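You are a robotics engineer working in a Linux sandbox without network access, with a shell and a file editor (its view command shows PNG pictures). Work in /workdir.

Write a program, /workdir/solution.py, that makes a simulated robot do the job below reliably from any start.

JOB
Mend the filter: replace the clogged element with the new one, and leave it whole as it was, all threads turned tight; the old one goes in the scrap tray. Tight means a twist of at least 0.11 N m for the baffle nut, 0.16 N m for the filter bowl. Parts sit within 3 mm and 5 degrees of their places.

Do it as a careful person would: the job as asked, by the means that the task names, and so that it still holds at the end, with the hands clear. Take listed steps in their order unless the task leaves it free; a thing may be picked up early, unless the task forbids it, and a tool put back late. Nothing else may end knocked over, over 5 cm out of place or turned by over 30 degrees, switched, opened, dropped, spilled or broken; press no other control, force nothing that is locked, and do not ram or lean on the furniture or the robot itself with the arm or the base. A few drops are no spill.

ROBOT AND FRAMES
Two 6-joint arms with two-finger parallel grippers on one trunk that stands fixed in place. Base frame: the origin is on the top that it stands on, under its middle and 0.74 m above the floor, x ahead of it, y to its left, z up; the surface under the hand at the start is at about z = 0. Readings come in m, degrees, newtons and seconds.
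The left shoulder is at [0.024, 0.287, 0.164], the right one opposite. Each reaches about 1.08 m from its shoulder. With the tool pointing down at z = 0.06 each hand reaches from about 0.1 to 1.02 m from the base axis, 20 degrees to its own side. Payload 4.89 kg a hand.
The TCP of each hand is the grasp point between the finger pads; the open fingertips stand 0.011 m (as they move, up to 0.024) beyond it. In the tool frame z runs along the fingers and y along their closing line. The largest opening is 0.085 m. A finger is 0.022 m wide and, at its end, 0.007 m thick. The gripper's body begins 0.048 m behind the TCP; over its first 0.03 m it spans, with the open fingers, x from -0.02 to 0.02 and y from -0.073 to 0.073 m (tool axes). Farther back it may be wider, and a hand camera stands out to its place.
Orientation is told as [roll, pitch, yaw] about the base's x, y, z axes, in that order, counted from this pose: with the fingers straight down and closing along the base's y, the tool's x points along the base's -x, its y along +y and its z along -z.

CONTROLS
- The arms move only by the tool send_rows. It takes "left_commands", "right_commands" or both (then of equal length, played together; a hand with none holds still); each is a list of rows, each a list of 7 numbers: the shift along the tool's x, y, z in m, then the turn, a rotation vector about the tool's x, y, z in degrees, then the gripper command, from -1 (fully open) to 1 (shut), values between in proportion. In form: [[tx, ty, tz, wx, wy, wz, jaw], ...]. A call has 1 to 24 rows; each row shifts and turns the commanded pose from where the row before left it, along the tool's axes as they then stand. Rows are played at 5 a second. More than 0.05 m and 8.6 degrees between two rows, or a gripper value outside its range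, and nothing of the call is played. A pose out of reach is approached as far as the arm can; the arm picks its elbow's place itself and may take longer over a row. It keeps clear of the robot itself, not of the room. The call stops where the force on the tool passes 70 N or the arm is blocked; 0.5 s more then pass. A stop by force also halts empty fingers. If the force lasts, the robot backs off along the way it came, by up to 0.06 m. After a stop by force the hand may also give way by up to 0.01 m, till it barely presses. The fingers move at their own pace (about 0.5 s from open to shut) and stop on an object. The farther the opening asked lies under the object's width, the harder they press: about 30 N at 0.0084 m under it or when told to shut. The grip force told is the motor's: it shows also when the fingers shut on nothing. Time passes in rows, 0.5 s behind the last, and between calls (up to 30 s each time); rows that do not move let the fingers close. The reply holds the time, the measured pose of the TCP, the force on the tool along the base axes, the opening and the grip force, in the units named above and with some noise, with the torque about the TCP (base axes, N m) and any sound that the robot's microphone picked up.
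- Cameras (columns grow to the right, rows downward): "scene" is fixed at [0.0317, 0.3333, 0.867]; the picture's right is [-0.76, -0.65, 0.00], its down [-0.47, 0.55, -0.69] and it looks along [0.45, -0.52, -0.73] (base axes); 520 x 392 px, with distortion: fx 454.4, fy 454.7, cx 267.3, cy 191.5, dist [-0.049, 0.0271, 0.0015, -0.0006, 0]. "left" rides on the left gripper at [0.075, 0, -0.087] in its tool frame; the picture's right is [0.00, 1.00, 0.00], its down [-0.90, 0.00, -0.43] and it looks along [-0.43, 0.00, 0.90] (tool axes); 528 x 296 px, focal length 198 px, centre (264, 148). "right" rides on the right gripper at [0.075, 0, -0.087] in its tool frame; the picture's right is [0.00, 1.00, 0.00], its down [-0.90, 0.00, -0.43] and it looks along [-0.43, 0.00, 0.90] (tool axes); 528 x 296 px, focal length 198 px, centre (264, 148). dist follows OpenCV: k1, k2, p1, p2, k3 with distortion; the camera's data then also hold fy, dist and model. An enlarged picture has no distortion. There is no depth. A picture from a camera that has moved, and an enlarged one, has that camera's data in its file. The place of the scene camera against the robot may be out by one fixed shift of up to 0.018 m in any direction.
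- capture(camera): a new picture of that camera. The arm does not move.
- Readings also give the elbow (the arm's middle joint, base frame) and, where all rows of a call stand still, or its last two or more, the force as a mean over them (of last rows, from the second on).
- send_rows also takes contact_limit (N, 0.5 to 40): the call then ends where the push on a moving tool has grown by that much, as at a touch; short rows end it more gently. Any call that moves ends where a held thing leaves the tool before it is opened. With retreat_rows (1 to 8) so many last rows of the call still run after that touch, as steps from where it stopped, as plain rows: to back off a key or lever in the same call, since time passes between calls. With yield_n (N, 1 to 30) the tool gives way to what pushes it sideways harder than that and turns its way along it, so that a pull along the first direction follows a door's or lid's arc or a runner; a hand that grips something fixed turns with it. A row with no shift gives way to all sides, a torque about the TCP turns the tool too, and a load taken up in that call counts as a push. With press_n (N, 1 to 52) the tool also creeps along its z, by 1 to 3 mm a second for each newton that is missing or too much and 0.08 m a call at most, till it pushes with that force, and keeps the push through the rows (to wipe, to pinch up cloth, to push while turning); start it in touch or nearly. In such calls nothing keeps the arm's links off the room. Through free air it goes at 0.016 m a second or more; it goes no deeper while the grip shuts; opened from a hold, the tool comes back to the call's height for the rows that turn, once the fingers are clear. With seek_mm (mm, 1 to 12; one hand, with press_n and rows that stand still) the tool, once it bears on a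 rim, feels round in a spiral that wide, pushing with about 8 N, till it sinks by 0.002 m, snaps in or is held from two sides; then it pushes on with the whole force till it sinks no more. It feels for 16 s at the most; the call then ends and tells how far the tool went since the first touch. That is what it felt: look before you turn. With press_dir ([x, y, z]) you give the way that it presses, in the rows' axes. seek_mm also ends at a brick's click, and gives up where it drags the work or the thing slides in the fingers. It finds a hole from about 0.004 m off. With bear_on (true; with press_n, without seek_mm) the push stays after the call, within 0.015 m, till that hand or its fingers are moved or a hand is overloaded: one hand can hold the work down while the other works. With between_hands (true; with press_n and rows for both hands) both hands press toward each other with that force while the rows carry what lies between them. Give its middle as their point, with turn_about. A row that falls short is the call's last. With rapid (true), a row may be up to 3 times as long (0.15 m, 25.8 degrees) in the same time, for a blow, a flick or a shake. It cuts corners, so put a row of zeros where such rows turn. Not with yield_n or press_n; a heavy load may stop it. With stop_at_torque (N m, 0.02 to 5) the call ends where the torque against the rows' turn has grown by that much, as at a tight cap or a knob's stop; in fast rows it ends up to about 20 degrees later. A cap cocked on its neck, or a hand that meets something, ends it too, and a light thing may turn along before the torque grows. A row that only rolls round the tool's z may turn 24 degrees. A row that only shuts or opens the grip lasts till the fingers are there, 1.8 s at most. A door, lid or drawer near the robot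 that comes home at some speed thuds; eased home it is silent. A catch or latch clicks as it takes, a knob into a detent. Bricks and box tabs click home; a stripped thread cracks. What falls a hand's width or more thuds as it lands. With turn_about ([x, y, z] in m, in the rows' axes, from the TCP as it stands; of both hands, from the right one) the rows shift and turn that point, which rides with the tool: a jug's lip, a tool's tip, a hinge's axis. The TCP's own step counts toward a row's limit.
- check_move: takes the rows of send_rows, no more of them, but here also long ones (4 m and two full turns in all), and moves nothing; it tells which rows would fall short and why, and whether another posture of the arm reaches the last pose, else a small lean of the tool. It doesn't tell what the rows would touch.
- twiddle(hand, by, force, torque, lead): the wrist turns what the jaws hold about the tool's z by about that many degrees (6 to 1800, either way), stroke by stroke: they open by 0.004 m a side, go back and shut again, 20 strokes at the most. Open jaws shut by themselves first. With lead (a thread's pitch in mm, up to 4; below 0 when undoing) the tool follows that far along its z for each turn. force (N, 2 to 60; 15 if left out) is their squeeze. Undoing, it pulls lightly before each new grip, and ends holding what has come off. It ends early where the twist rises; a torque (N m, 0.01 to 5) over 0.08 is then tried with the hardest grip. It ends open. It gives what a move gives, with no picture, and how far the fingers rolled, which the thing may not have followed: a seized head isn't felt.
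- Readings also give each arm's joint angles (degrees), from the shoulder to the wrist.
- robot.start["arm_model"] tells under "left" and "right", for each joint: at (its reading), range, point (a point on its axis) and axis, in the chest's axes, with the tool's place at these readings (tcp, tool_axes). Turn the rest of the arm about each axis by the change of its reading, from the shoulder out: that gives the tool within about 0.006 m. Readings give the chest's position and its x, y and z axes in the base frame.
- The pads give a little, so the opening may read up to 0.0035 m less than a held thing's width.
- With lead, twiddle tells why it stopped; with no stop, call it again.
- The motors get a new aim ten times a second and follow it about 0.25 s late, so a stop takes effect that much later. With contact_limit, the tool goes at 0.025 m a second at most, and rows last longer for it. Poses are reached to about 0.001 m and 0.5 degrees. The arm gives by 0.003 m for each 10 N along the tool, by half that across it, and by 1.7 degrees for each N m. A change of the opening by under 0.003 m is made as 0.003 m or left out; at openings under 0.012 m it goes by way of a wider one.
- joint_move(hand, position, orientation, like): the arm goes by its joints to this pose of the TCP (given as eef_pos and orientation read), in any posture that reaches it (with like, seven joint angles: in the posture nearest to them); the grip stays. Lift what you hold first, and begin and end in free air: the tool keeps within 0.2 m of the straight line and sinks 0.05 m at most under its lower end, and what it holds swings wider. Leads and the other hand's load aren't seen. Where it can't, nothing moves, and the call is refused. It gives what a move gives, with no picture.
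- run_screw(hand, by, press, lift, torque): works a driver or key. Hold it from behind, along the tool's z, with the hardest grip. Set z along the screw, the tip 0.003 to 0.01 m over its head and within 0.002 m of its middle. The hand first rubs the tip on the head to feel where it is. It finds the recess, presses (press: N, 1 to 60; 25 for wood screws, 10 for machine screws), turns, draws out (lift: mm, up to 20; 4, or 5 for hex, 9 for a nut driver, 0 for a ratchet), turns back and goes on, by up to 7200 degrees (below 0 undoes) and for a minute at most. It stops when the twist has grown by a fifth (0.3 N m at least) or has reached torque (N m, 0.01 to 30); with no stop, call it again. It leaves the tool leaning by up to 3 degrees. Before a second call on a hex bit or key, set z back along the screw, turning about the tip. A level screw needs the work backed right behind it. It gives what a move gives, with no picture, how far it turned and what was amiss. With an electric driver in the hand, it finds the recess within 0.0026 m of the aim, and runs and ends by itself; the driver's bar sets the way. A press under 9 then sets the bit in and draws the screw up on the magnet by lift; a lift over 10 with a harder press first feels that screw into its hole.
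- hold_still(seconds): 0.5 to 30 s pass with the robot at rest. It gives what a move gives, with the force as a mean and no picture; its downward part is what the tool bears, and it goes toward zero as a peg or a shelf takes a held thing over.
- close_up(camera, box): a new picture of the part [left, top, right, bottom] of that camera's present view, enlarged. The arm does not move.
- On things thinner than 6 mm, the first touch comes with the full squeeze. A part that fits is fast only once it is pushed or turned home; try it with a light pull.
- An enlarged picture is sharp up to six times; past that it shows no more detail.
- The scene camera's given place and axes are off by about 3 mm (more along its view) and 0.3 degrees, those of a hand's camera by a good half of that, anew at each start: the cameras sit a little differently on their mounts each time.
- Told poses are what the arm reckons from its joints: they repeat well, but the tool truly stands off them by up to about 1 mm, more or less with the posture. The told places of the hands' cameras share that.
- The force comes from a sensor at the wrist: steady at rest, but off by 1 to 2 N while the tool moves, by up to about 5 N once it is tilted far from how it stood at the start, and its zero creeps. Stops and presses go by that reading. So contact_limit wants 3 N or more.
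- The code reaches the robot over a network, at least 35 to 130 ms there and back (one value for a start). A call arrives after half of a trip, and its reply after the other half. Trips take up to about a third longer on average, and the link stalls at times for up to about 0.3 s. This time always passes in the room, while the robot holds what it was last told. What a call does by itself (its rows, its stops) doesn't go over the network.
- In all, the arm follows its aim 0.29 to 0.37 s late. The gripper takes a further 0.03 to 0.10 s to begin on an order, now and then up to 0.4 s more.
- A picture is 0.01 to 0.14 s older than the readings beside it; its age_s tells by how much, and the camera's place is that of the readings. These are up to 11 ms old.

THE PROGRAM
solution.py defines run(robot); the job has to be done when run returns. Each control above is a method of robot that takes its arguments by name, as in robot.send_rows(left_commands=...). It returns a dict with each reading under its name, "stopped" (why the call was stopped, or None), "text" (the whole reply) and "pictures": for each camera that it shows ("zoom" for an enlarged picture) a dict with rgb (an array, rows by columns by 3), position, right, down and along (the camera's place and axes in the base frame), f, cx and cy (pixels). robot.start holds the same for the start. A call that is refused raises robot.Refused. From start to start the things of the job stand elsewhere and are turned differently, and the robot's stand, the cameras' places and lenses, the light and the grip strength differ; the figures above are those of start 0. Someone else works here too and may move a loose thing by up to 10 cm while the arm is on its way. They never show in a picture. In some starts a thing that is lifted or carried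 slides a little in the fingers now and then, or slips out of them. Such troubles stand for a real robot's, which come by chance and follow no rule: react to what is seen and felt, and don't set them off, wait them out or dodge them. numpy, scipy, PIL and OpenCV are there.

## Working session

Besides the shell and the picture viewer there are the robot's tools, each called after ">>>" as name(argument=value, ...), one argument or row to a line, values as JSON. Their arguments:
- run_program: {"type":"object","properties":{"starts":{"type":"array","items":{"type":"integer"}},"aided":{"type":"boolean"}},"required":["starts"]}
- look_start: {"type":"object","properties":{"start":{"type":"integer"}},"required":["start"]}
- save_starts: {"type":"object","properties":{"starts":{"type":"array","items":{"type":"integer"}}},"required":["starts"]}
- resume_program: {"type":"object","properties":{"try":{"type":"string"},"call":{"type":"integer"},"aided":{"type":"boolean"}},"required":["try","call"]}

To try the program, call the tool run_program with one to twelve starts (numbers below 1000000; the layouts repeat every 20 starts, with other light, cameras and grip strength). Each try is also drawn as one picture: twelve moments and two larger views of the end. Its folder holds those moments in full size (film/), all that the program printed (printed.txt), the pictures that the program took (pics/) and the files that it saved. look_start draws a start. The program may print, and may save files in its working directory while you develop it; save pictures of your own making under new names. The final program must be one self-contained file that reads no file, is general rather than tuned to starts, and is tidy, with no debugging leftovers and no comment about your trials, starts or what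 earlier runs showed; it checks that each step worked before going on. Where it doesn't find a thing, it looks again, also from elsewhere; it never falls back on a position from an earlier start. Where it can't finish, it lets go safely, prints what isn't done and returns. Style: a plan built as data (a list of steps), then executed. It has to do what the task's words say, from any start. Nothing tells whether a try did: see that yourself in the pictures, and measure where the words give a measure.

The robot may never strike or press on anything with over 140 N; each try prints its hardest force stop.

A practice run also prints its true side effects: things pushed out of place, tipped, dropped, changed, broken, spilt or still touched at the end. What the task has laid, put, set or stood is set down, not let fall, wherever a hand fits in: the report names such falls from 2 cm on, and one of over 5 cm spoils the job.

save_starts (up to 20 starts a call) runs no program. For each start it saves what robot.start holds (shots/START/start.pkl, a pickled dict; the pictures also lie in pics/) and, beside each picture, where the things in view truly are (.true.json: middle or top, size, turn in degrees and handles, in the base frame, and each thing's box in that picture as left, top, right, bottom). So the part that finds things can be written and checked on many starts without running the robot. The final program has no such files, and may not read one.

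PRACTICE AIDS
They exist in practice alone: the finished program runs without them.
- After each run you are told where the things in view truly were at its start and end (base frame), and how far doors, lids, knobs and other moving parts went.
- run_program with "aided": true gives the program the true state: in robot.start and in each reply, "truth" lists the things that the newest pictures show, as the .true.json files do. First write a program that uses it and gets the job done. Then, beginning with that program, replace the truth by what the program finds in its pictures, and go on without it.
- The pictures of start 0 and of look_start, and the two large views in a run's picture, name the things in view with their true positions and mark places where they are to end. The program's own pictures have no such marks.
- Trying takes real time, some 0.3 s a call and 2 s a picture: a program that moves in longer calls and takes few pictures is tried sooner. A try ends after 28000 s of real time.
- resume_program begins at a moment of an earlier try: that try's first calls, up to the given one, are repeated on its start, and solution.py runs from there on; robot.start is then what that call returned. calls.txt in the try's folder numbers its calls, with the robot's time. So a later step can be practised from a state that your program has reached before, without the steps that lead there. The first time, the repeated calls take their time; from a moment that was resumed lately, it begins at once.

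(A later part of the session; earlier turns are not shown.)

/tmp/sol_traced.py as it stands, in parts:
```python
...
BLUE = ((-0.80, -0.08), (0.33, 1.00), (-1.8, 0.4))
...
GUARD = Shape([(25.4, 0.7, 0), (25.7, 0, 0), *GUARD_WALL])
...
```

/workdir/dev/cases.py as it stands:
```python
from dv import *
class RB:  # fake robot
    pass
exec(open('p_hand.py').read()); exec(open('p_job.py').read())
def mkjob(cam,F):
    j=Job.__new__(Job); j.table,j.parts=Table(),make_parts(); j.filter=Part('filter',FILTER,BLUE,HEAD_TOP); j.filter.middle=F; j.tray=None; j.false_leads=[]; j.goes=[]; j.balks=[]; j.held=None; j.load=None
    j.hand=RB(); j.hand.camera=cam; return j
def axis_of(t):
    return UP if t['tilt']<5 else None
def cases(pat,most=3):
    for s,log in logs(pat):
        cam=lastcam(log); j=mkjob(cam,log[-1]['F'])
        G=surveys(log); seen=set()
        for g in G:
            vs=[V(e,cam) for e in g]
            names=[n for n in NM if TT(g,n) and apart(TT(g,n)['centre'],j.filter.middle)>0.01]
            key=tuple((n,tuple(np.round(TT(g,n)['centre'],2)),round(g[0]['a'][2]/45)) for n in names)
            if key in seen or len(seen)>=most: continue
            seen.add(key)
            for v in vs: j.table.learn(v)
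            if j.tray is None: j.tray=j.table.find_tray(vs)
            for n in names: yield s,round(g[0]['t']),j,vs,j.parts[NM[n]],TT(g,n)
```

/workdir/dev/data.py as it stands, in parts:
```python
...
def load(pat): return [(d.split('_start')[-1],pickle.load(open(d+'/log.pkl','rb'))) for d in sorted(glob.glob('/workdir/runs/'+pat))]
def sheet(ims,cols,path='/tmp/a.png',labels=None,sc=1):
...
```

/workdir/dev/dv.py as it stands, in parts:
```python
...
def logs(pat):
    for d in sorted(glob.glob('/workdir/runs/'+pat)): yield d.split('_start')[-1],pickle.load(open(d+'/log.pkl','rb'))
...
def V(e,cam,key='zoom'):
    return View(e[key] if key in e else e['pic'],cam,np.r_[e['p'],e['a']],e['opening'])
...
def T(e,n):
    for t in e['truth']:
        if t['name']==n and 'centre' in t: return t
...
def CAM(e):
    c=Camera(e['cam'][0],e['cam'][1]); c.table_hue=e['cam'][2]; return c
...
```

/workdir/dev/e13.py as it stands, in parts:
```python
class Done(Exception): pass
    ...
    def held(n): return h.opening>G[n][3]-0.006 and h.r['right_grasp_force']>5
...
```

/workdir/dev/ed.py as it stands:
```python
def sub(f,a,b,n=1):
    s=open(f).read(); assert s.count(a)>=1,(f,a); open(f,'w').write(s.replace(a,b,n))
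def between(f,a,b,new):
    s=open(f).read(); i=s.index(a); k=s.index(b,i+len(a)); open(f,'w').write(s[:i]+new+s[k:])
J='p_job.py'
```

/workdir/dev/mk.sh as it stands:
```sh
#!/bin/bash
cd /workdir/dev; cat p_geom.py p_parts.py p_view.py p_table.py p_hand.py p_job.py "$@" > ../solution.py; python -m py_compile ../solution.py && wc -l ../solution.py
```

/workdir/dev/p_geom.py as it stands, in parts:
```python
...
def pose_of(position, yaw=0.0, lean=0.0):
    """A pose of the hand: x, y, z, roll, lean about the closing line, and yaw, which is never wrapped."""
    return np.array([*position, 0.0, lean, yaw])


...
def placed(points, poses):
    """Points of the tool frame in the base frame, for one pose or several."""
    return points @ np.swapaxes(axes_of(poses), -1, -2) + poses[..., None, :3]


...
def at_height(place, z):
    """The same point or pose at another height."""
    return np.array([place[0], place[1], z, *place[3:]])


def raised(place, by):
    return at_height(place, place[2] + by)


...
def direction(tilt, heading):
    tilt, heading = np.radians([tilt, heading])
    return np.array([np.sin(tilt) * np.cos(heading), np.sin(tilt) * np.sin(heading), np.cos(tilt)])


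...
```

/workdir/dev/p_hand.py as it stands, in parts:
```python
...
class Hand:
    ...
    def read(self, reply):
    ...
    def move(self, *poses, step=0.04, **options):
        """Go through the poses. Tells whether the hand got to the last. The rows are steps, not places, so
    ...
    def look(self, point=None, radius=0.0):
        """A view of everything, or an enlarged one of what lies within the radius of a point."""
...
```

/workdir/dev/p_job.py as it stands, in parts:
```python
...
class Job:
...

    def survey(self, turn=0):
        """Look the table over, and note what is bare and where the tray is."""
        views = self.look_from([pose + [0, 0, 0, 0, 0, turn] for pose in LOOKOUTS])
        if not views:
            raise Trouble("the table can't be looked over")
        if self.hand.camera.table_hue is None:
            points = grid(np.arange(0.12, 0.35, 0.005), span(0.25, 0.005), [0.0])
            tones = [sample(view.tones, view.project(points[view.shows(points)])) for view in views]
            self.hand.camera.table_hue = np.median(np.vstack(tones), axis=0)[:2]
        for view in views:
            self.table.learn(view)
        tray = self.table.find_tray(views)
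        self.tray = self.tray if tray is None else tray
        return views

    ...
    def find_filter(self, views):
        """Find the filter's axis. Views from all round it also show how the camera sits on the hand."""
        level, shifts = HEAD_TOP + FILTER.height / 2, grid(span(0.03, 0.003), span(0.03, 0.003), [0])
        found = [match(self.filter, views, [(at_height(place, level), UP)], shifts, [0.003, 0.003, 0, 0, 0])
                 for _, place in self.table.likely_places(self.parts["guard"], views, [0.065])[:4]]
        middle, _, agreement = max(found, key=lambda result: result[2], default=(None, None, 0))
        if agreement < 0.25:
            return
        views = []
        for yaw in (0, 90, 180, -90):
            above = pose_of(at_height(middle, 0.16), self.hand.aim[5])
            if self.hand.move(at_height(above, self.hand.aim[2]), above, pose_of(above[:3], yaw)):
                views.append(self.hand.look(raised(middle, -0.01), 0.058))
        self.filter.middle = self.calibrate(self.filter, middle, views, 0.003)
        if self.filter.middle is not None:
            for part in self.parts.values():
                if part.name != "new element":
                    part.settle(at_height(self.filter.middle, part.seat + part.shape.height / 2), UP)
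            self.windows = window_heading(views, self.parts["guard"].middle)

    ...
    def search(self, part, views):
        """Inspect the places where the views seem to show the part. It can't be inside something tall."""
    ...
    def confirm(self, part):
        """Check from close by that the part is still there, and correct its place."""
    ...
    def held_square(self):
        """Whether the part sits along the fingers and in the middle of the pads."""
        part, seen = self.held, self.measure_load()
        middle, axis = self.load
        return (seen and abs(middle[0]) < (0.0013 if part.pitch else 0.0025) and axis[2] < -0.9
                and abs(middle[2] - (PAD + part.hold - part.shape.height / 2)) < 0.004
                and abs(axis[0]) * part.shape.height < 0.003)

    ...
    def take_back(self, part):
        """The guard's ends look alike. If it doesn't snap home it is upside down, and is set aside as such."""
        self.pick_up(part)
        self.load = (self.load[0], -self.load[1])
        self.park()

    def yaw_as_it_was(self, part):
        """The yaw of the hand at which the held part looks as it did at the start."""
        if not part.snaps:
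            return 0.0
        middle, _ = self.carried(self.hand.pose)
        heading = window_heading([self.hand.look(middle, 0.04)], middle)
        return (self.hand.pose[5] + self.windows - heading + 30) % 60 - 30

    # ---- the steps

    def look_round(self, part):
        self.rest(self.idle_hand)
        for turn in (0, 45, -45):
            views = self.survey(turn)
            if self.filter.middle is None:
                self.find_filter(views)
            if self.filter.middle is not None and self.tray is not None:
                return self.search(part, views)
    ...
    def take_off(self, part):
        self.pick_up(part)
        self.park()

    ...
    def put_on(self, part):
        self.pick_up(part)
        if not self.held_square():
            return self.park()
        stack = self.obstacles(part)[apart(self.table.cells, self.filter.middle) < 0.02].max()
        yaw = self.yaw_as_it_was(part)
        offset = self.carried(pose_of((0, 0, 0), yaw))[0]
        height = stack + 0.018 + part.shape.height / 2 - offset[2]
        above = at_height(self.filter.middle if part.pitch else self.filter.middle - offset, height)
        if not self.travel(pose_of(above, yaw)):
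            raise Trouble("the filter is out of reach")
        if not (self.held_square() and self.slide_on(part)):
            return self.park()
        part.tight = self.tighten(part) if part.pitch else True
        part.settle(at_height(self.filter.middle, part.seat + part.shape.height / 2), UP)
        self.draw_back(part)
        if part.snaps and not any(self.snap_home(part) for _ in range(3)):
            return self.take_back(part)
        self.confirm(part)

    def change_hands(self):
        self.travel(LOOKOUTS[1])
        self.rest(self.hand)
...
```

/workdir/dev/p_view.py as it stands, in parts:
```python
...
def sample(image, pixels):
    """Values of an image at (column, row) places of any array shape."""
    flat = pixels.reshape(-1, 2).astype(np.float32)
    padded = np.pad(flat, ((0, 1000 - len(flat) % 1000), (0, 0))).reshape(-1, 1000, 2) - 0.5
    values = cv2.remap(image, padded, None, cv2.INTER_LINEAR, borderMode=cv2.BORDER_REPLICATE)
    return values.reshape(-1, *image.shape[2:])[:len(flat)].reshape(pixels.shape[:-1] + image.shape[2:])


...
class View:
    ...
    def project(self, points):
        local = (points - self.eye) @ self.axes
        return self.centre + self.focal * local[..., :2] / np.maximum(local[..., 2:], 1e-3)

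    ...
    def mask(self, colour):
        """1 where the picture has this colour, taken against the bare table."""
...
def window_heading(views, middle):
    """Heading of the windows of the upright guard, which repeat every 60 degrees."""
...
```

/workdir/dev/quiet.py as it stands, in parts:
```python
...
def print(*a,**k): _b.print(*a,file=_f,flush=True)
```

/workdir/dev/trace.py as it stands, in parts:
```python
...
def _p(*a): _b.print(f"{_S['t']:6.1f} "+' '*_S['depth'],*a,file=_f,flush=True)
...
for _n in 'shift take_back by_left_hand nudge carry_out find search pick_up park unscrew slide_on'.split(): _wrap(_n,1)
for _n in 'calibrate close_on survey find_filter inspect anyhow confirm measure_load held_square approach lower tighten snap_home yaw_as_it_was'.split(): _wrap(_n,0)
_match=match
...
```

View /tmp/a.png

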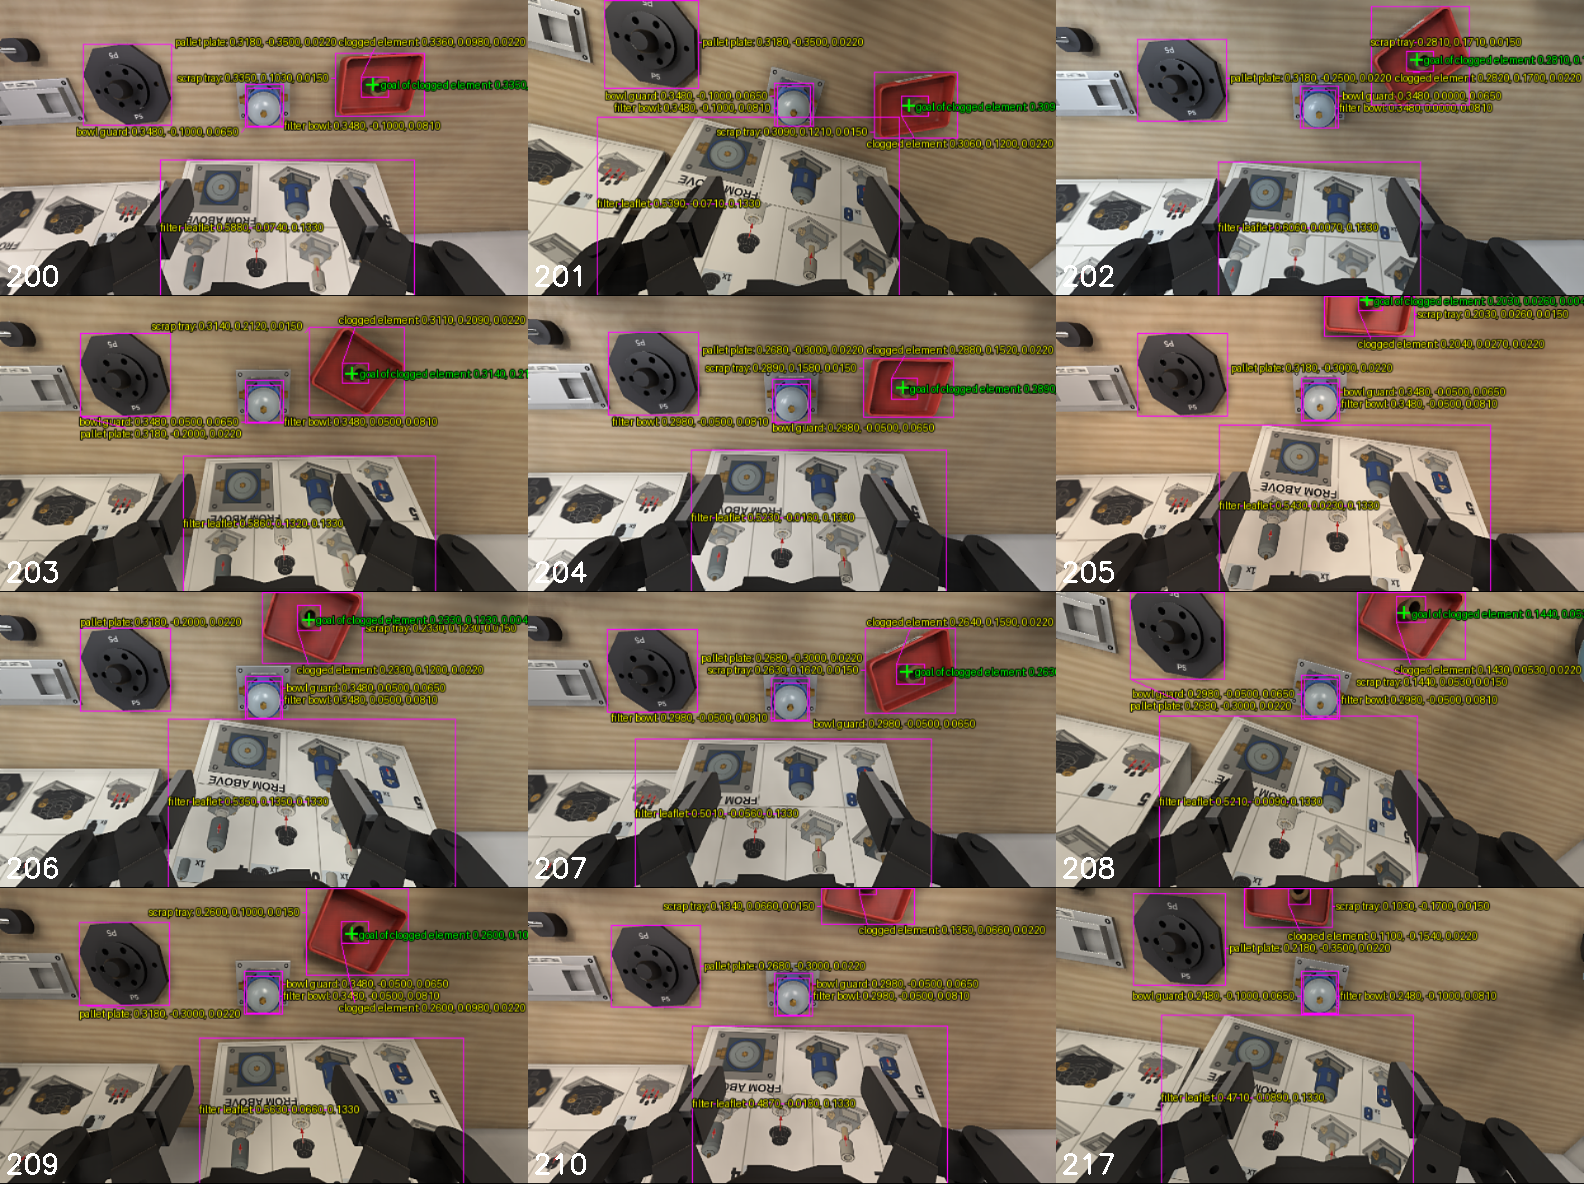

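```bash
cd /workdir/dev; cat > x.py <<'E'
from cases import *
import re
w=lambda a:(a+30)%60-30
for s,log in list(logs('036*'))+list(logs('037*'))+list(logs('034*')):
    tr=open(glob.glob(f'/workdir/runs/03[467]_start{s}/trace.txt')[-1]).read()
    W=float(re.search(r'windows (\S+)',tr).group(1))
    k=[i for i,e in enumerate(log) if e['tag']=='?' and e['held']=='guard']
    if not k: continue
    e=log[k[-1]]; v=V(e,CAM(e)); m=placed(e['load'][0][None],np.r_[e['p'],e['a']])[0]
    h=window_heading([v],m); t=T(e,'bowl guard')
    f=log[-1]; hf=window_heading([V(f,CAM(f))],at_height(f['F'],0.065)); tf=T(f,'bowl guard')
    print(s,f'W {W:.1f}  held: seen {h:.1f}', t and f"true {w(t['yaw']+90):.0f} tilt {t['tilt']}", f"hand yaw {e['a'][2]:.0f} | end: seen {hf:.1f}", tf and f"true {w(tf['yaw']+90):.0f}", f"hand {f['a'][2]:.0f}")
E
python x.py
```

```text
138 W -29.5  held: seen -30.0 true 0 tilt 0 hand yaw -0 | end: seen -29.5 true 0 hand 0
139 W -29.9  held: seen -0.2 true -30 tilt 0 hand yaw -15 | end: seen -29.6 true 1 hand 16
140 W -29.7  held: seen 30.0 true 0 tilt 0 hand yaw -0 | end: seen 29.6 true 0 hand -0
141 W -29.3  held: seen 0.1 true -30 tilt 0 hand yaw -30 | end: seen -29.3 true 1 hand 1
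142 W -29.5  held: seen 29.9 true 0 tilt 0 hand yaw 0 | end: seen -29.4 true 1 hand 1
143 W 30.0  held: seen 30.0 true 0 tilt 0 hand yaw 0 | end: seen -29.4 true 0 hand -0
144 W -29.5  held: seen 29.6 true 0 tilt 0 hand yaw 0 | end: seen -29.5 true 1 hand 1
145 W 29.7  held: seen 29.9 true 0 tilt 0 hand yaw 0 | end: seen 29.8 true 0 hand 0
146 W -29.1  held: seen -9.3 true 21 tilt 0 hand yaw -15 | end: seen -27.6 true 6 hand 25
147 W -30.0  held: seen -30.0 true 0 tilt 0 hand yaw 0 | end: seen 29.6 true 0 hand 0
148 W -29.6  held: seen 0.1 true -30 tilt 0 hand yaw -30 | end: seen -29.6 true 0 hand 1
149 W -29.3  held: seen -30.0 true 0 tilt 0 hand yaw 0 | end: seen -28.6 true 1 hand 1
101 W -29.6  held: seen 0.3 true -30 tilt 0 hand yaw 0 | end: seen -29.9 true 0 hand -29
130 W 29.9  held: seen 29.7 true 0 tilt 0 hand yaw -30 | end: seen 29.6 true 0 hand -29
136 W -29.7  held: seen 29.9 true 0 tilt 0 hand yaw -0 | end: seen -29.3 true 1 hand 0
150 W 29.5  held: seen 9.4 true -21 tilt 0 hand yaw 60 | end: seen 29.3 true 0 hand 20
151 W -29.4  held: seen 30.0 true 0 tilt 0 hand yaw -0 | end: seen -29.5 true 0 hand 0
152 W -29.9  held: seen -29.9 true 0 tilt 0 hand yaw 60 | end: seen -24.5 true 0 hand -0
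153 W -29.9  held: seen -30.0 true 0 tilt 0 hand yaw -0 | end: seen 29.8 true 0 hand -0
155 W -29.8  held: seen 13.9 true -15 tilt 0 hand yaw 0 | end: seen 26.4 true 1 hand 16
156 W -29.6  held: seen 29.9 true 0 tilt 0 hand yaw -60 | end: seen 27.1 true 1 hand 1
158 W -29.6  held: seen 28.3 true -2 tilt 0 hand yaw 0 | end: seen -29.4 true 0 hand 3
118 W -29.7  held: seen -29.9 true 0 tilt 0 hand yaw -0 | end: seen 30.0 true 0 hand -0
119 W 29.7  held: seen 0.2 true -30 tilt 0 hand yaw -30 | end: seen -29.8 true 0 hand -1
120 W -29.1  held: seen -29.8 true 0 tilt 0 hand yaw 0 | end: seen 24.9 true -5 hand 1
121 W -29.6  held: seen -29.3 true 1 tilt 0 hand yaw -30 | end: seen -29.9 true 0 hand 29
122 W 29.9  held: seen 29.9 true 0 tilt 0 hand yaw -0 | end: seen 29.7 true 0 hand -0
123 W -28.6  held: seen -29.8 true 0 tilt 0 hand yaw 0 | end: seen -28.6 true 1 hand 2
124 W -29.9  held: seen 30.0 true 0 tilt 0 hand yaw -0 | end: seen 29.8 true 0 hand -0
125 W -29.4  held: seen -29.9 true 0 tilt 0 hand yaw -0 | end: seen -29.6 true 0 hand -0
126 W -29.3  held: seen 29.8 true 0 tilt 0 hand yaw -45 | end: seen -29.1 true 1 hand 16
127 W -29.8  held: seen 29.9 true 0 tilt 0 hand yaw 0 | end: seen -29.4 true 0 hand 1
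128 W -29.7  held: seen 0.0 true -29 tilt 0 hand yaw -15 | end: seen 29.8 true 1 hand 16
129 W 30.0  held: seen -29.9 true 0 tilt 0 hand yaw 0 | end: seen 29.9 true 0 hand 0
```

```bash
cd /workdir/dev; cat > x.py <<'E'
from cases import *
w=lambda a:(a+30)%60-30
R=[]
for s,log in list(logs('036*'))+list(logs('037*'))+list(logs('034*'))+list(logs('031*')):
    es=[e for e in log if e['tag']=='find_filter'][:4]; cam=CAM(log[15]); F=at_height(log[-1]['F'],0.065)
    vs=[V(e,cam) for e in es]
    R.append([w(window_heading([v],F)+30) for v in vs]+[w(window_heading(vs[:2],F)+30),w(window_heading(vs,F)+30)])
R=np.array(R); print(len(R),R.mean(0).round(1),R.std(0).round(1),np.abs(R).max(0).round(1))
ims=[]
for pat in ('036_start146','037_start152','037_start155','034_start120','036_start138','037_start156'):
  for s,log in logs(pat):
    f=log[-1]; v=V(f,CAM(f)); m=at_height(f['F'],0.065); im=v.rgb.astype(np.uint8).copy()
    x,y,_=v.eye-m; hs=np.degrees(np.arctan2(y,x))+np.arange(-29.5,30); wall=raised(m,0.008)+[GUARD.radius*direction(90,h) for h in hs]
    P=v.project(wall); b=sample(v.mask(BLUE),P)
    for (u,r),k in zip(P,b): cv2.circle(im,(int(u),int(r)),1,(0,255,0) if k>.5 else (255,0,0),-1)
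    ims.append(im)
sheet(ims,3)
E
python x.py
```

```text
48 [ 0.1 -1.2  1.2 -0.  -0.2  0.3] [0.5 4.3 2.7 8.  0.4 0.4] [ 1.8 30.   7.7 30.   1.2  1.5]
```

View /tmp/a.png

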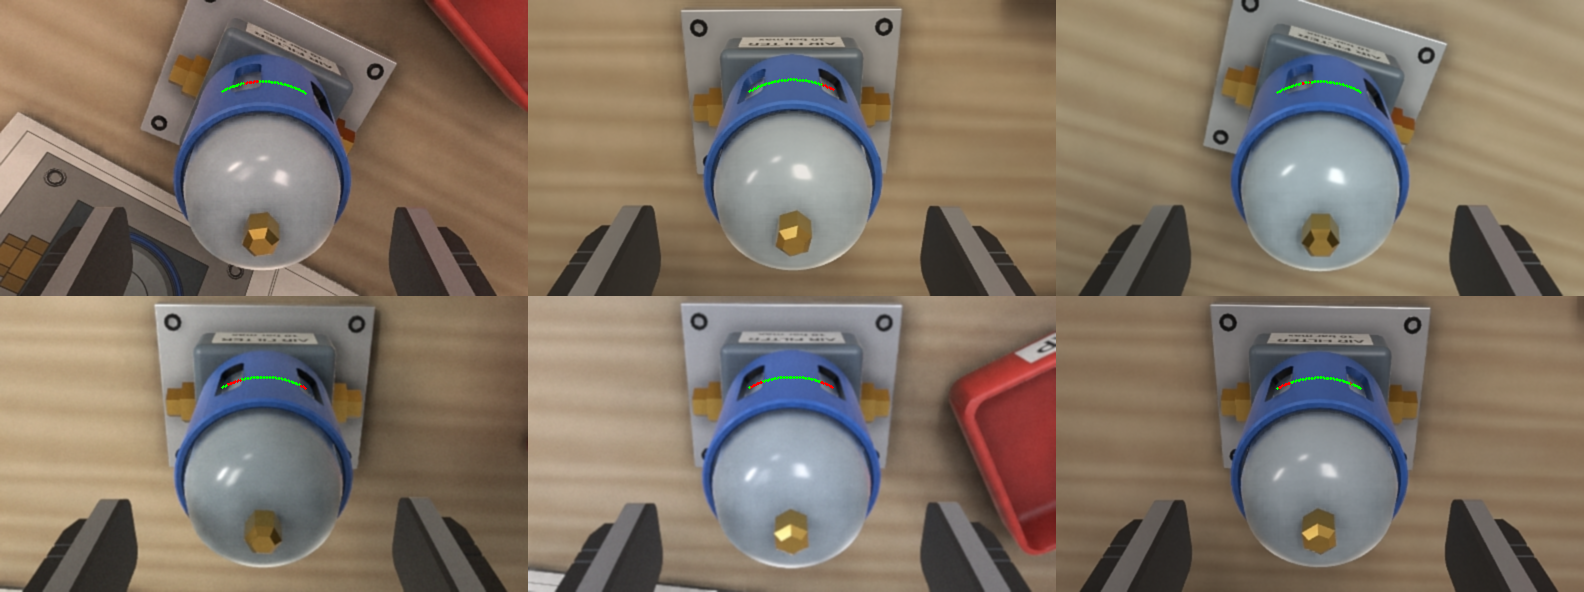

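```bash
cd /workdir/dev; cat > x.py <<'E'
from ed import *
between(J,'''        views = []
        for yaw in (0, 90, 180, -90):''','''        self.filter.middle = self.calibrate''','''        views = self.all_round(middle)
''')
sub(J,'''    def survey(self''','''    def all_round(self, middle):
        """Enlarged views of the filter, with the hand turning over it."""
        views = []
        for yaw in (0, 90, 180, -90):
            above = pose_of(at_height(middle, 0.16), self.hand.aim[5])
            if self.hand.move(at_height(above, self.hand.aim[2]), above, pose_of(above[:3], yaw)):
                views.append(self.hand.look(raised(middle, -0.01), 0.058))
        return views

    def survey(self''')
sub(J,'''        middle, axis = self.load
        axis = -axis if self.held.reversible''','''        axis = self.load[1]
        axis = -axis if self.held.reversible''')
sub(J,'''    # ---- the steps
''','''    def windows_as_they_were(self, part):
        heading = window_heading(self.all_round(self.filter.middle), part.middle)
        return abs((self.windows - heading + 30) % 60 - 30) < 3

    # ---- the steps
''')
sub(J,'''            return self.take_back(part)
        self.confirm(part)
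''','''            return self.take_back(part)
        self.confirm(part)
        if part.snaps and len(self.goes) < 6 and not self.windows_as_they_were(part):
            self.take_off(part)
''')
sub('trace.py',"calibrate close_on","windows_as_they_were calibrate close_on")
E
python x.py; cat > drops4.py <<'E'
SEED=0
def _drops(rng): return {}
_wh=window_heading
def window_heading(v,m):
    h=_wh(v,m); _p('WINDOWS',len(v),round(h,1)); return h
_X=dict(n=0)
_ya=Job.yaw_as_it_was
def _ya2(self,part):
    y=_ya(self,part)
    if part.snaps:
        _X['n']+=1
        if _X['n']==1 and int(self.filter.middle[1]*100-0.5)%2==0: _p('FAKED turn'); return y+6
    return y
Job.yaw_as_it_was=_ya2
E
./mk.sh trace.py drops4.py; awk 'length>120' p_*.py
```

```text
1471 ../solution.py
```

>>> run_program(
  starts=[120,146,152,155,180,182,184,187],
  aided=true,
)

```text
start 120: the program ran to its end; ended at 1251 s after 569 calls; force stops 0; side effects: none; picture: runs/043_start120/film.png
truly, at the start (base frame, m): new element middle [0.287, -0.059, 0.018], turned -81.0 degrees; filter bowl middle [0.348, -0.1, 0.081], turned -90.0 degrees; bowl guard middle [0.348, -0.1, 0.065], turned -90.0 degrees; scrap tray top [0.335, 0.103, 0.004], turned -90.0 degrees; pallet leaflet middle [0.626, -0.55, 0.133], turned -90.0 degrees; filter leaflet middle [0.588, -0.074, 0.133], turned -94.0 degrees; pallet plate middle [0.318, -0.35, 0.022], turned -86.0 degrees; scrap tray middle [0.335, 0.103, 0.015], turned -90.0 degrees
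truly, at the end (base frame, m): new element middle [0.348, -0.1, 0.063], turned -81.0 degrees; filter bowl middle [0.348, -0.1, 0.081], turned -125.0 degrees; bowl guard middle [0.348, -0.1, 0.065], turned -31.0 degrees; clogged element middle [0.332, 0.098, 0.022], turned -90.0 degrees; scrap tray top [0.335, 0.103, 0.004], turned -90.0 degrees; filter leaflet middle [0.588, -0.074, 0.133], turned -94.0 degrees; scrap tray middle [0.335, 0.103, 0.015], turned -90.0 degrees; pallet plate middle [0.318, -0.35, 0.022], turned -86.0 degrees
The filter is mended.

start 146: the program ran to its end; ended at 1101 s after 407 calls; force stops 0; side effects: none; picture: runs/043_start146/film.png
truly, at the start (base frame, m): new element middle [0.204, -0.041, 0.018], turned -61.0 degrees; filter bowl middle [0.348, 0.05, 0.081], turned -90.0 degrees; bowl guard middle [0.348, 0.05, 0.065], turned -90.0 degrees; scrap tray top [0.233, 0.123, 0.004], turned -109.0 degrees; filter leaflet middle [0.535, 0.135, 0.133], turned -99.0 degrees; pallet plate middle [0.318, -0.2, 0.022], turned -86.0 degrees; pallet leaflet middle [0.627, -0.4, 0.133], turned -90.0 degrees
truly, at the end (base frame, m): filter bowl middle [0.348, 0.05, 0.081], turned 34.0 degrees; bowl guard middle [0.348, 0.05, 0.065], turned -92.0 degrees; clogged element middle [0.231, 0.119, 0.022], turned -90.0 degrees; scrap tray top [0.233, 0.123, 0.004], turned -109.0 degrees; filter leaflet middle [0.535, 0.135, 0.133], turned -99.0 degrees; scrap tray middle [0.233, 0.123, 0.015], turned -109.0 degrees; pallet plate middle [0.318, -0.2, 0.022], turned -86.0 degrees
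The filter is mended.

start 152: the program ran to its end; ended at 1080 s after 431 calls; force stops 0; side effects: none; picture: runs/043_start152/film.png
truly, at the start (base frame, m): new element middle [0.235, -0.092, 0.018], turned 55.0 degrees; filter bowl middle [0.348, 0.0, 0.081], turned -90.0 degrees; bowl guard middle [0.348, 0.0, 0.065], turned -90.0 degrees; scrap tray top [0.259, 0.171, 0.004], turned -102.0 degrees; filter leaflet middle [0.577, 0.102, 0.133], turned -89.0 degrees; pallet leaflet middle [0.627, -0.45, 0.133], turned -90.0 degrees; pallet plate middle [0.318, -0.25, 0.022], turned -86.0 degrees
truly, at the end (base frame, m): filter bowl middle [0.348, 0.0, 0.081], turned -103.0 degrees; bowl guard middle [0.348, 0.0, 0.065], turned -30.0 degrees; clogged element middle [0.254, 0.17, 0.022], turned -90.0 degrees; scrap tray top [0.259, 0.171, 0.004], turned -102.0 degrees; filter leaflet middle [0.577, 0.102, 0.133], turned -89.0 degrees; scrap tray middle [0.259, 0.171, 0.015], turned -102.0 degrees; pallet plate middle [0.318, -0.25, 0.022], turned -86.0 degrees
The filter is mended.

start 155: the program ran to its end; ended at 971 s after 343 calls; force stops 0; side effects: none; picture: runs/043_start155/film.png
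truly, at the start (base frame, m): new element middle [0.391, -0.227, 0.018], turned 39.0 degrees; filter bowl middle [0.348, -0.15, 0.081], turned -90.0 degrees; bowl guard middle [0.348, -0.15, 0.065], turned -90.0 degrees; scrap tray top [0.181, -0.114, 0.004], turned 64.0 degrees; pallet leaflet middle [0.626, -0.6, 0.133], turned -90.0 degrees; pallet plate middle [0.318, -0.4, 0.022], turned -86.0 degrees; filter leaflet middle [0.633, -0.07, 0.133], turned -91.0 degrees; pallet foot middle [0.248, -0.56, 0.021], turned -90.0 degrees; pallet foot middle [0.248, -0.64, 0.021], turned -90.0 degrees; scrap tray middle [0.181, -0.114, 0.015], turned 64.0 degrees
truly, at the end (base frame, m): new element middle [0.348, -0.15, 0.063], turned 100.0 degrees; filter bowl middle [0.348, -0.15, 0.081], turned -86.0 degrees; bowl guard middle [0.348, -0.15, 0.065], turned -89.0 degrees; clogged element middle [0.184, -0.113, 0.022], turned -90.0 degrees; scrap tray top [0.181, -0.114, 0.004], turned 64.0 degrees; scrap tray middle [0.181, -0.114, 0.015], turned 64.0 degrees; filter leaflet middle [0.633, -0.07, 0.133], turned -91.0 degrees; pallet plate middle [0.318, -0.4, 0.022], turned -86.0 degrees
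The filter is mended.

start 180: the program ran to its end; ended at 1087 s after 396 calls; force stops 0; side effects: none; picture: runs/043_start180/film.png
truly, at the start (base frame, m): new element middle [0.287, -0.059, 0.018], turned -81.0 degrees; filter bowl middle [0.348, -0.1, 0.081], turned -90.0 degrees; bowl guard middle [0.348, -0.1, 0.065], turned -90.0 degrees; scrap tray top [0.335, 0.103, 0.004], turned -90.0 degrees; pallet leaflet middle [0.626, -0.55, 0.133], turned -90.0 degrees; filter leaflet middle [0.588, -0.074, 0.133], turned -94.0 degrees; scrap tray middle [0.335, 0.103, 0.015], turned -90.0 degrees
truly, at the end (base frame, m): new element middle [0.348, -0.1, 0.063], turned -81.0 degrees; filter bowl middle [0.348, -0.1, 0.081], turned -87.0 degrees; bowl guard middle [0.348, -0.1, 0.065], turned -89.0 degrees; clogged element middle [0.335, 0.101, 0.022], turned -90.0 degrees; scrap tray top [0.335, 0.103, 0.004], turned -90.0 degrees; filter leaflet middle [0.588, -0.074, 0.133], turned -94.0 degrees; scrap tray middle [0.335, 0.103, 0.015], turned -90.0 degrees; pallet plate middle [0.318, -0.35, 0.022], turned -86.0 degrees
The filter is mended.

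start 182: the program ran to its end; ended at 1102 s after 432 calls; force stops 0; side effects: none; picture: runs/043_start182/film.png
truly, at the start (base frame, m): new element middle [0.337, -0.08, 0.018], turned 45.0 degrees; filter bowl middle [0.348, 0.0, 0.081], turned -90.0 degrees; bowl guard middle [0.348, 0.0, 0.065], turned -90.0 degrees; scrap tray top [0.281, 0.171, 0.004], turned -54.0 degrees; filter leaflet middle [0.606, 0.007, 0.133], turned -97.0 degrees; pallet leaflet middle [0.627, -0.45, 0.133], turned -90.0 degrees; pallet plate middle [0.318, -0.25, 0.022], turned -86.0 degrees; scrap tray middle [0.281, 0.171, 0.015], turned -54.0 degrees
truly, at the end (base frame, m): filter bowl middle [0.348, 0.0, 0.081], turned -84.0 degrees; bowl guard middle [0.348, 0.0, 0.065], turned -31.0 degrees; clogged element middle [0.279, 0.173, 0.022], turned -90.0 degrees; scrap tray top [0.281, 0.171, 0.004], turned -54.0 degrees; filter leaflet middle [0.606, 0.007, 0.133], turned -97.0 degrees; scrap tray middle [0.281, 0.171, 0.015], turned -54.0 degrees; pallet plate middle [0.318, -0.25, 0.022], turned -86.0 degrees
The filter is mended.

start 184: the program ran to its end; ended at 1041 s after 432 calls; force stops 0; side effects: none; picture: runs/043_start184/film.png
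truly, at the start (base frame, m): new element middle [0.357, -0.122, 0.018], turned -100.0 degrees; filter bowl middle [0.298, -0.05, 0.081], turned -90.0 degrees; bowl guard middle [0.298, -0.05, 0.065], turned -90.0 degrees; scrap tray top [0.29, 0.158, 0.004], turned -91.0 degrees; filter leaflet middle [0.523, -0.016, 0.133], turned -92.0 degrees; pallet leaflet middle [0.576, -0.5, 0.133], turned -90.0 degrees; scrap tray middle [0.29, 0.158, 0.015], turned -91.0 degrees
truly, at the end (base frame, m): filter bowl middle [0.298, -0.05, 0.081], turned -162.0 degrees; bowl guard middle [0.298, -0.05, 0.065], turned -90.0 degrees; clogged element middle [0.29, 0.156, 0.022], turned -79.0 degrees; scrap tray top [0.29, 0.158, 0.004], turned -91.0 degrees; filter leaflet middle [0.523, -0.016, 0.133], turned -92.0 degrees; scrap tray middle [0.29, 0.158, 0.015], turned -91.0 degrees; pallet plate middle [0.268, -0.3, 0.022], turned -86.0 degrees
The filter is mended.

start 187: the program ran to its end; ended at 942 s after 341 calls; force stops 0; side effects: none; picture: runs/043_start187/film.png
truly, at the start (base frame, m): filter bowl middle [0.298, -0.05, 0.081], turned -90.0 degrees; bowl guard middle [0.298, -0.05, 0.065], turned -90.0 degrees; scrap tray top [0.263, 0.162, 0.004], turned -64.0 degrees; pallet leaflet middle [0.577, -0.5, 0.133], turned -90.0 degrees; filter leaflet middle [0.501, -0.056, 0.133], turned -91.0 degrees
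truly, at the end (base frame, m): filter bowl middle [0.298, -0.05, 0.081], turned -12.0 degrees; bowl guard middle [0.298, -0.05, 0.065], turned -89.0 degrees; filter leaflet middle [0.501, -0.056, 0.133], turned -91.0 degrees; scrap tray middle [0.263, 0.162, 0.015], turned -64.0 degrees; pallet plate middle [0.268, -0.3, 0.022], turned -86.0 degrees
The filter is mended.
```

```bash
cd /workdir/dev && cat mk.sh && grep "WINDOWS\|windows_as\|FAKED" ../runs/043*/trace.txt | head -60
```

```text
#!/bin/bash
cd /workdir/dev; cat p_geom.py p_parts.py p_view.py p_table.py p_hand.py p_job.py "$@" > ../solution.py; python -m py_compile ../solution.py && wc -l ../solution.py
../runs/043_start120/trace.txt:  55.6   WINDOWS 4 -29.4
../runs/043_start120/trace.txt:1085.2   WINDOWS 1 -29.7
../runs/043_start120/trace.txt:1085.2   FAKED turn
../runs/043_start120/trace.txt:1137.9   WINDOWS 4 -22.5
../runs/043_start120/trace.txt:1137.9   windows_as_they_were -> False 
../runs/043_start120/trace.txt:1198.7   WINDOWS 1 -22.2
../runs/043_start120/trace.txt:1248.2   WINDOWS 4 28.8
../runs/043_start120/trace.txt:1248.2   windows_as_they_were -> True 
../runs/043_start146/trace.txt:  56.6   WINDOWS 4 -29.6
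../runs/043_start146/trace.txt:1042.2   WINDOWS 1 29.8
../runs/043_start146/trace.txt:1042.2   FAKED turn
../runs/043_start146/trace.txt:1097.7   WINDOWS 4 28.4
../runs/043_start146/trace.txt:1097.7   windows_as_they_were -> True 
../runs/043_start152/trace.txt:  53.9   WINDOWS 4 30.0
../runs/043_start152/trace.txt: 902.5   WINDOWS 1 29.8
../runs/043_start152/trace.txt: 902.5   FAKED turn
../runs/043_start152/trace.txt: 958.6   WINDOWS 4 -22.3
../runs/043_start152/trace.txt: 958.6   windows_as_they_were -> False 
../runs/043_start152/trace.txt:1018.5   WINDOWS 1 -23.2
../runs/043_start152/trace.txt:1077.0   WINDOWS 4 28.8
../runs/043_start152/trace.txt:1077.0   windows_as_they_were -> True 
../runs/043_start155/trace.txt:  57.3   WINDOWS 4 -29.7
../runs/043_start155/trace.txt: 920.0   WINDOWS 1 29.6
../runs/043_start155/trace.txt: 968.3   WINDOWS 4 -29.4
../runs/043_start155/trace.txt: 968.3   windows_as_they_were -> True 
../runs/043_start180/trace.txt:  59.1   WINDOWS 4 -29.8
../runs/043_start180/trace.txt:1025.4   WINDOWS 1 -29.9
../runs/043_start180/trace.txt:1025.4   FAKED turn
../runs/043_start180/trace.txt:1084.2   WINDOWS 4 -28.9
../runs/043_start180/trace.txt:1084.2   windows_as_they_were -> True 
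../runs/043_start182/trace.txt:  56.1   WINDOWS 4 -29.9
../runs/043_start182/trace.txt: 932.6   WINDOWS 1 -30.0
../runs/043_start182/trace.txt: 932.6   FAKED turn
../runs/043_start182/trace.txt: 985.8   WINDOWS 4 -23.3
../runs/043_start182/trace.txt: 985.8   windows_as_they_were -> False 
../runs/043_start182/trace.txt:1045.0   WINDOWS 1 -22.9
../runs/043_start182/trace.txt:1099.1   WINDOWS 4 28.2
../runs/043_start182/trace.txt:1099.1   windows_as_they_were -> True 
../runs/043_start184/trace.txt:  55.3   WINDOWS 4 29.7
../runs/043_start184/trace.txt: 985.9   WINDOWS 1 29.9
../runs/043_start184/trace.txt:1038.0   WINDOWS 4 -30.0
../runs/043_start184/trace.txt:1038.0   windows_as_they_were -> True 
../runs/043_start187/trace.txt:  56.8   WINDOWS 4 -29.9
../runs/043_start187/trace.txt: 888.9   WINDOWS 1 29.9
../runs/043_start187/trace.txt: 939.0   WINDOWS 4 30.0
../runs/043_start187/trace.txt: 939.0   windows_as_they_were -> True 
```

```bash
cd /workdir/dev && ./mk.sh && wc -l ../solution.py && grep -n -i "trace\|truth\|FAKED\|drops\|open(" ../solution.py | head; python -m py_compile ../solution.py && echo ok; ls ../runs | tail -12
```

```text
1358 ../solution.py
1358 ../solution.py
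ok
042_start208
042_start209
042_start210
042_start217
043_start120
043_start146
043_start152
043_start155
043_start180
043_start182
043_start184
043_start187
```

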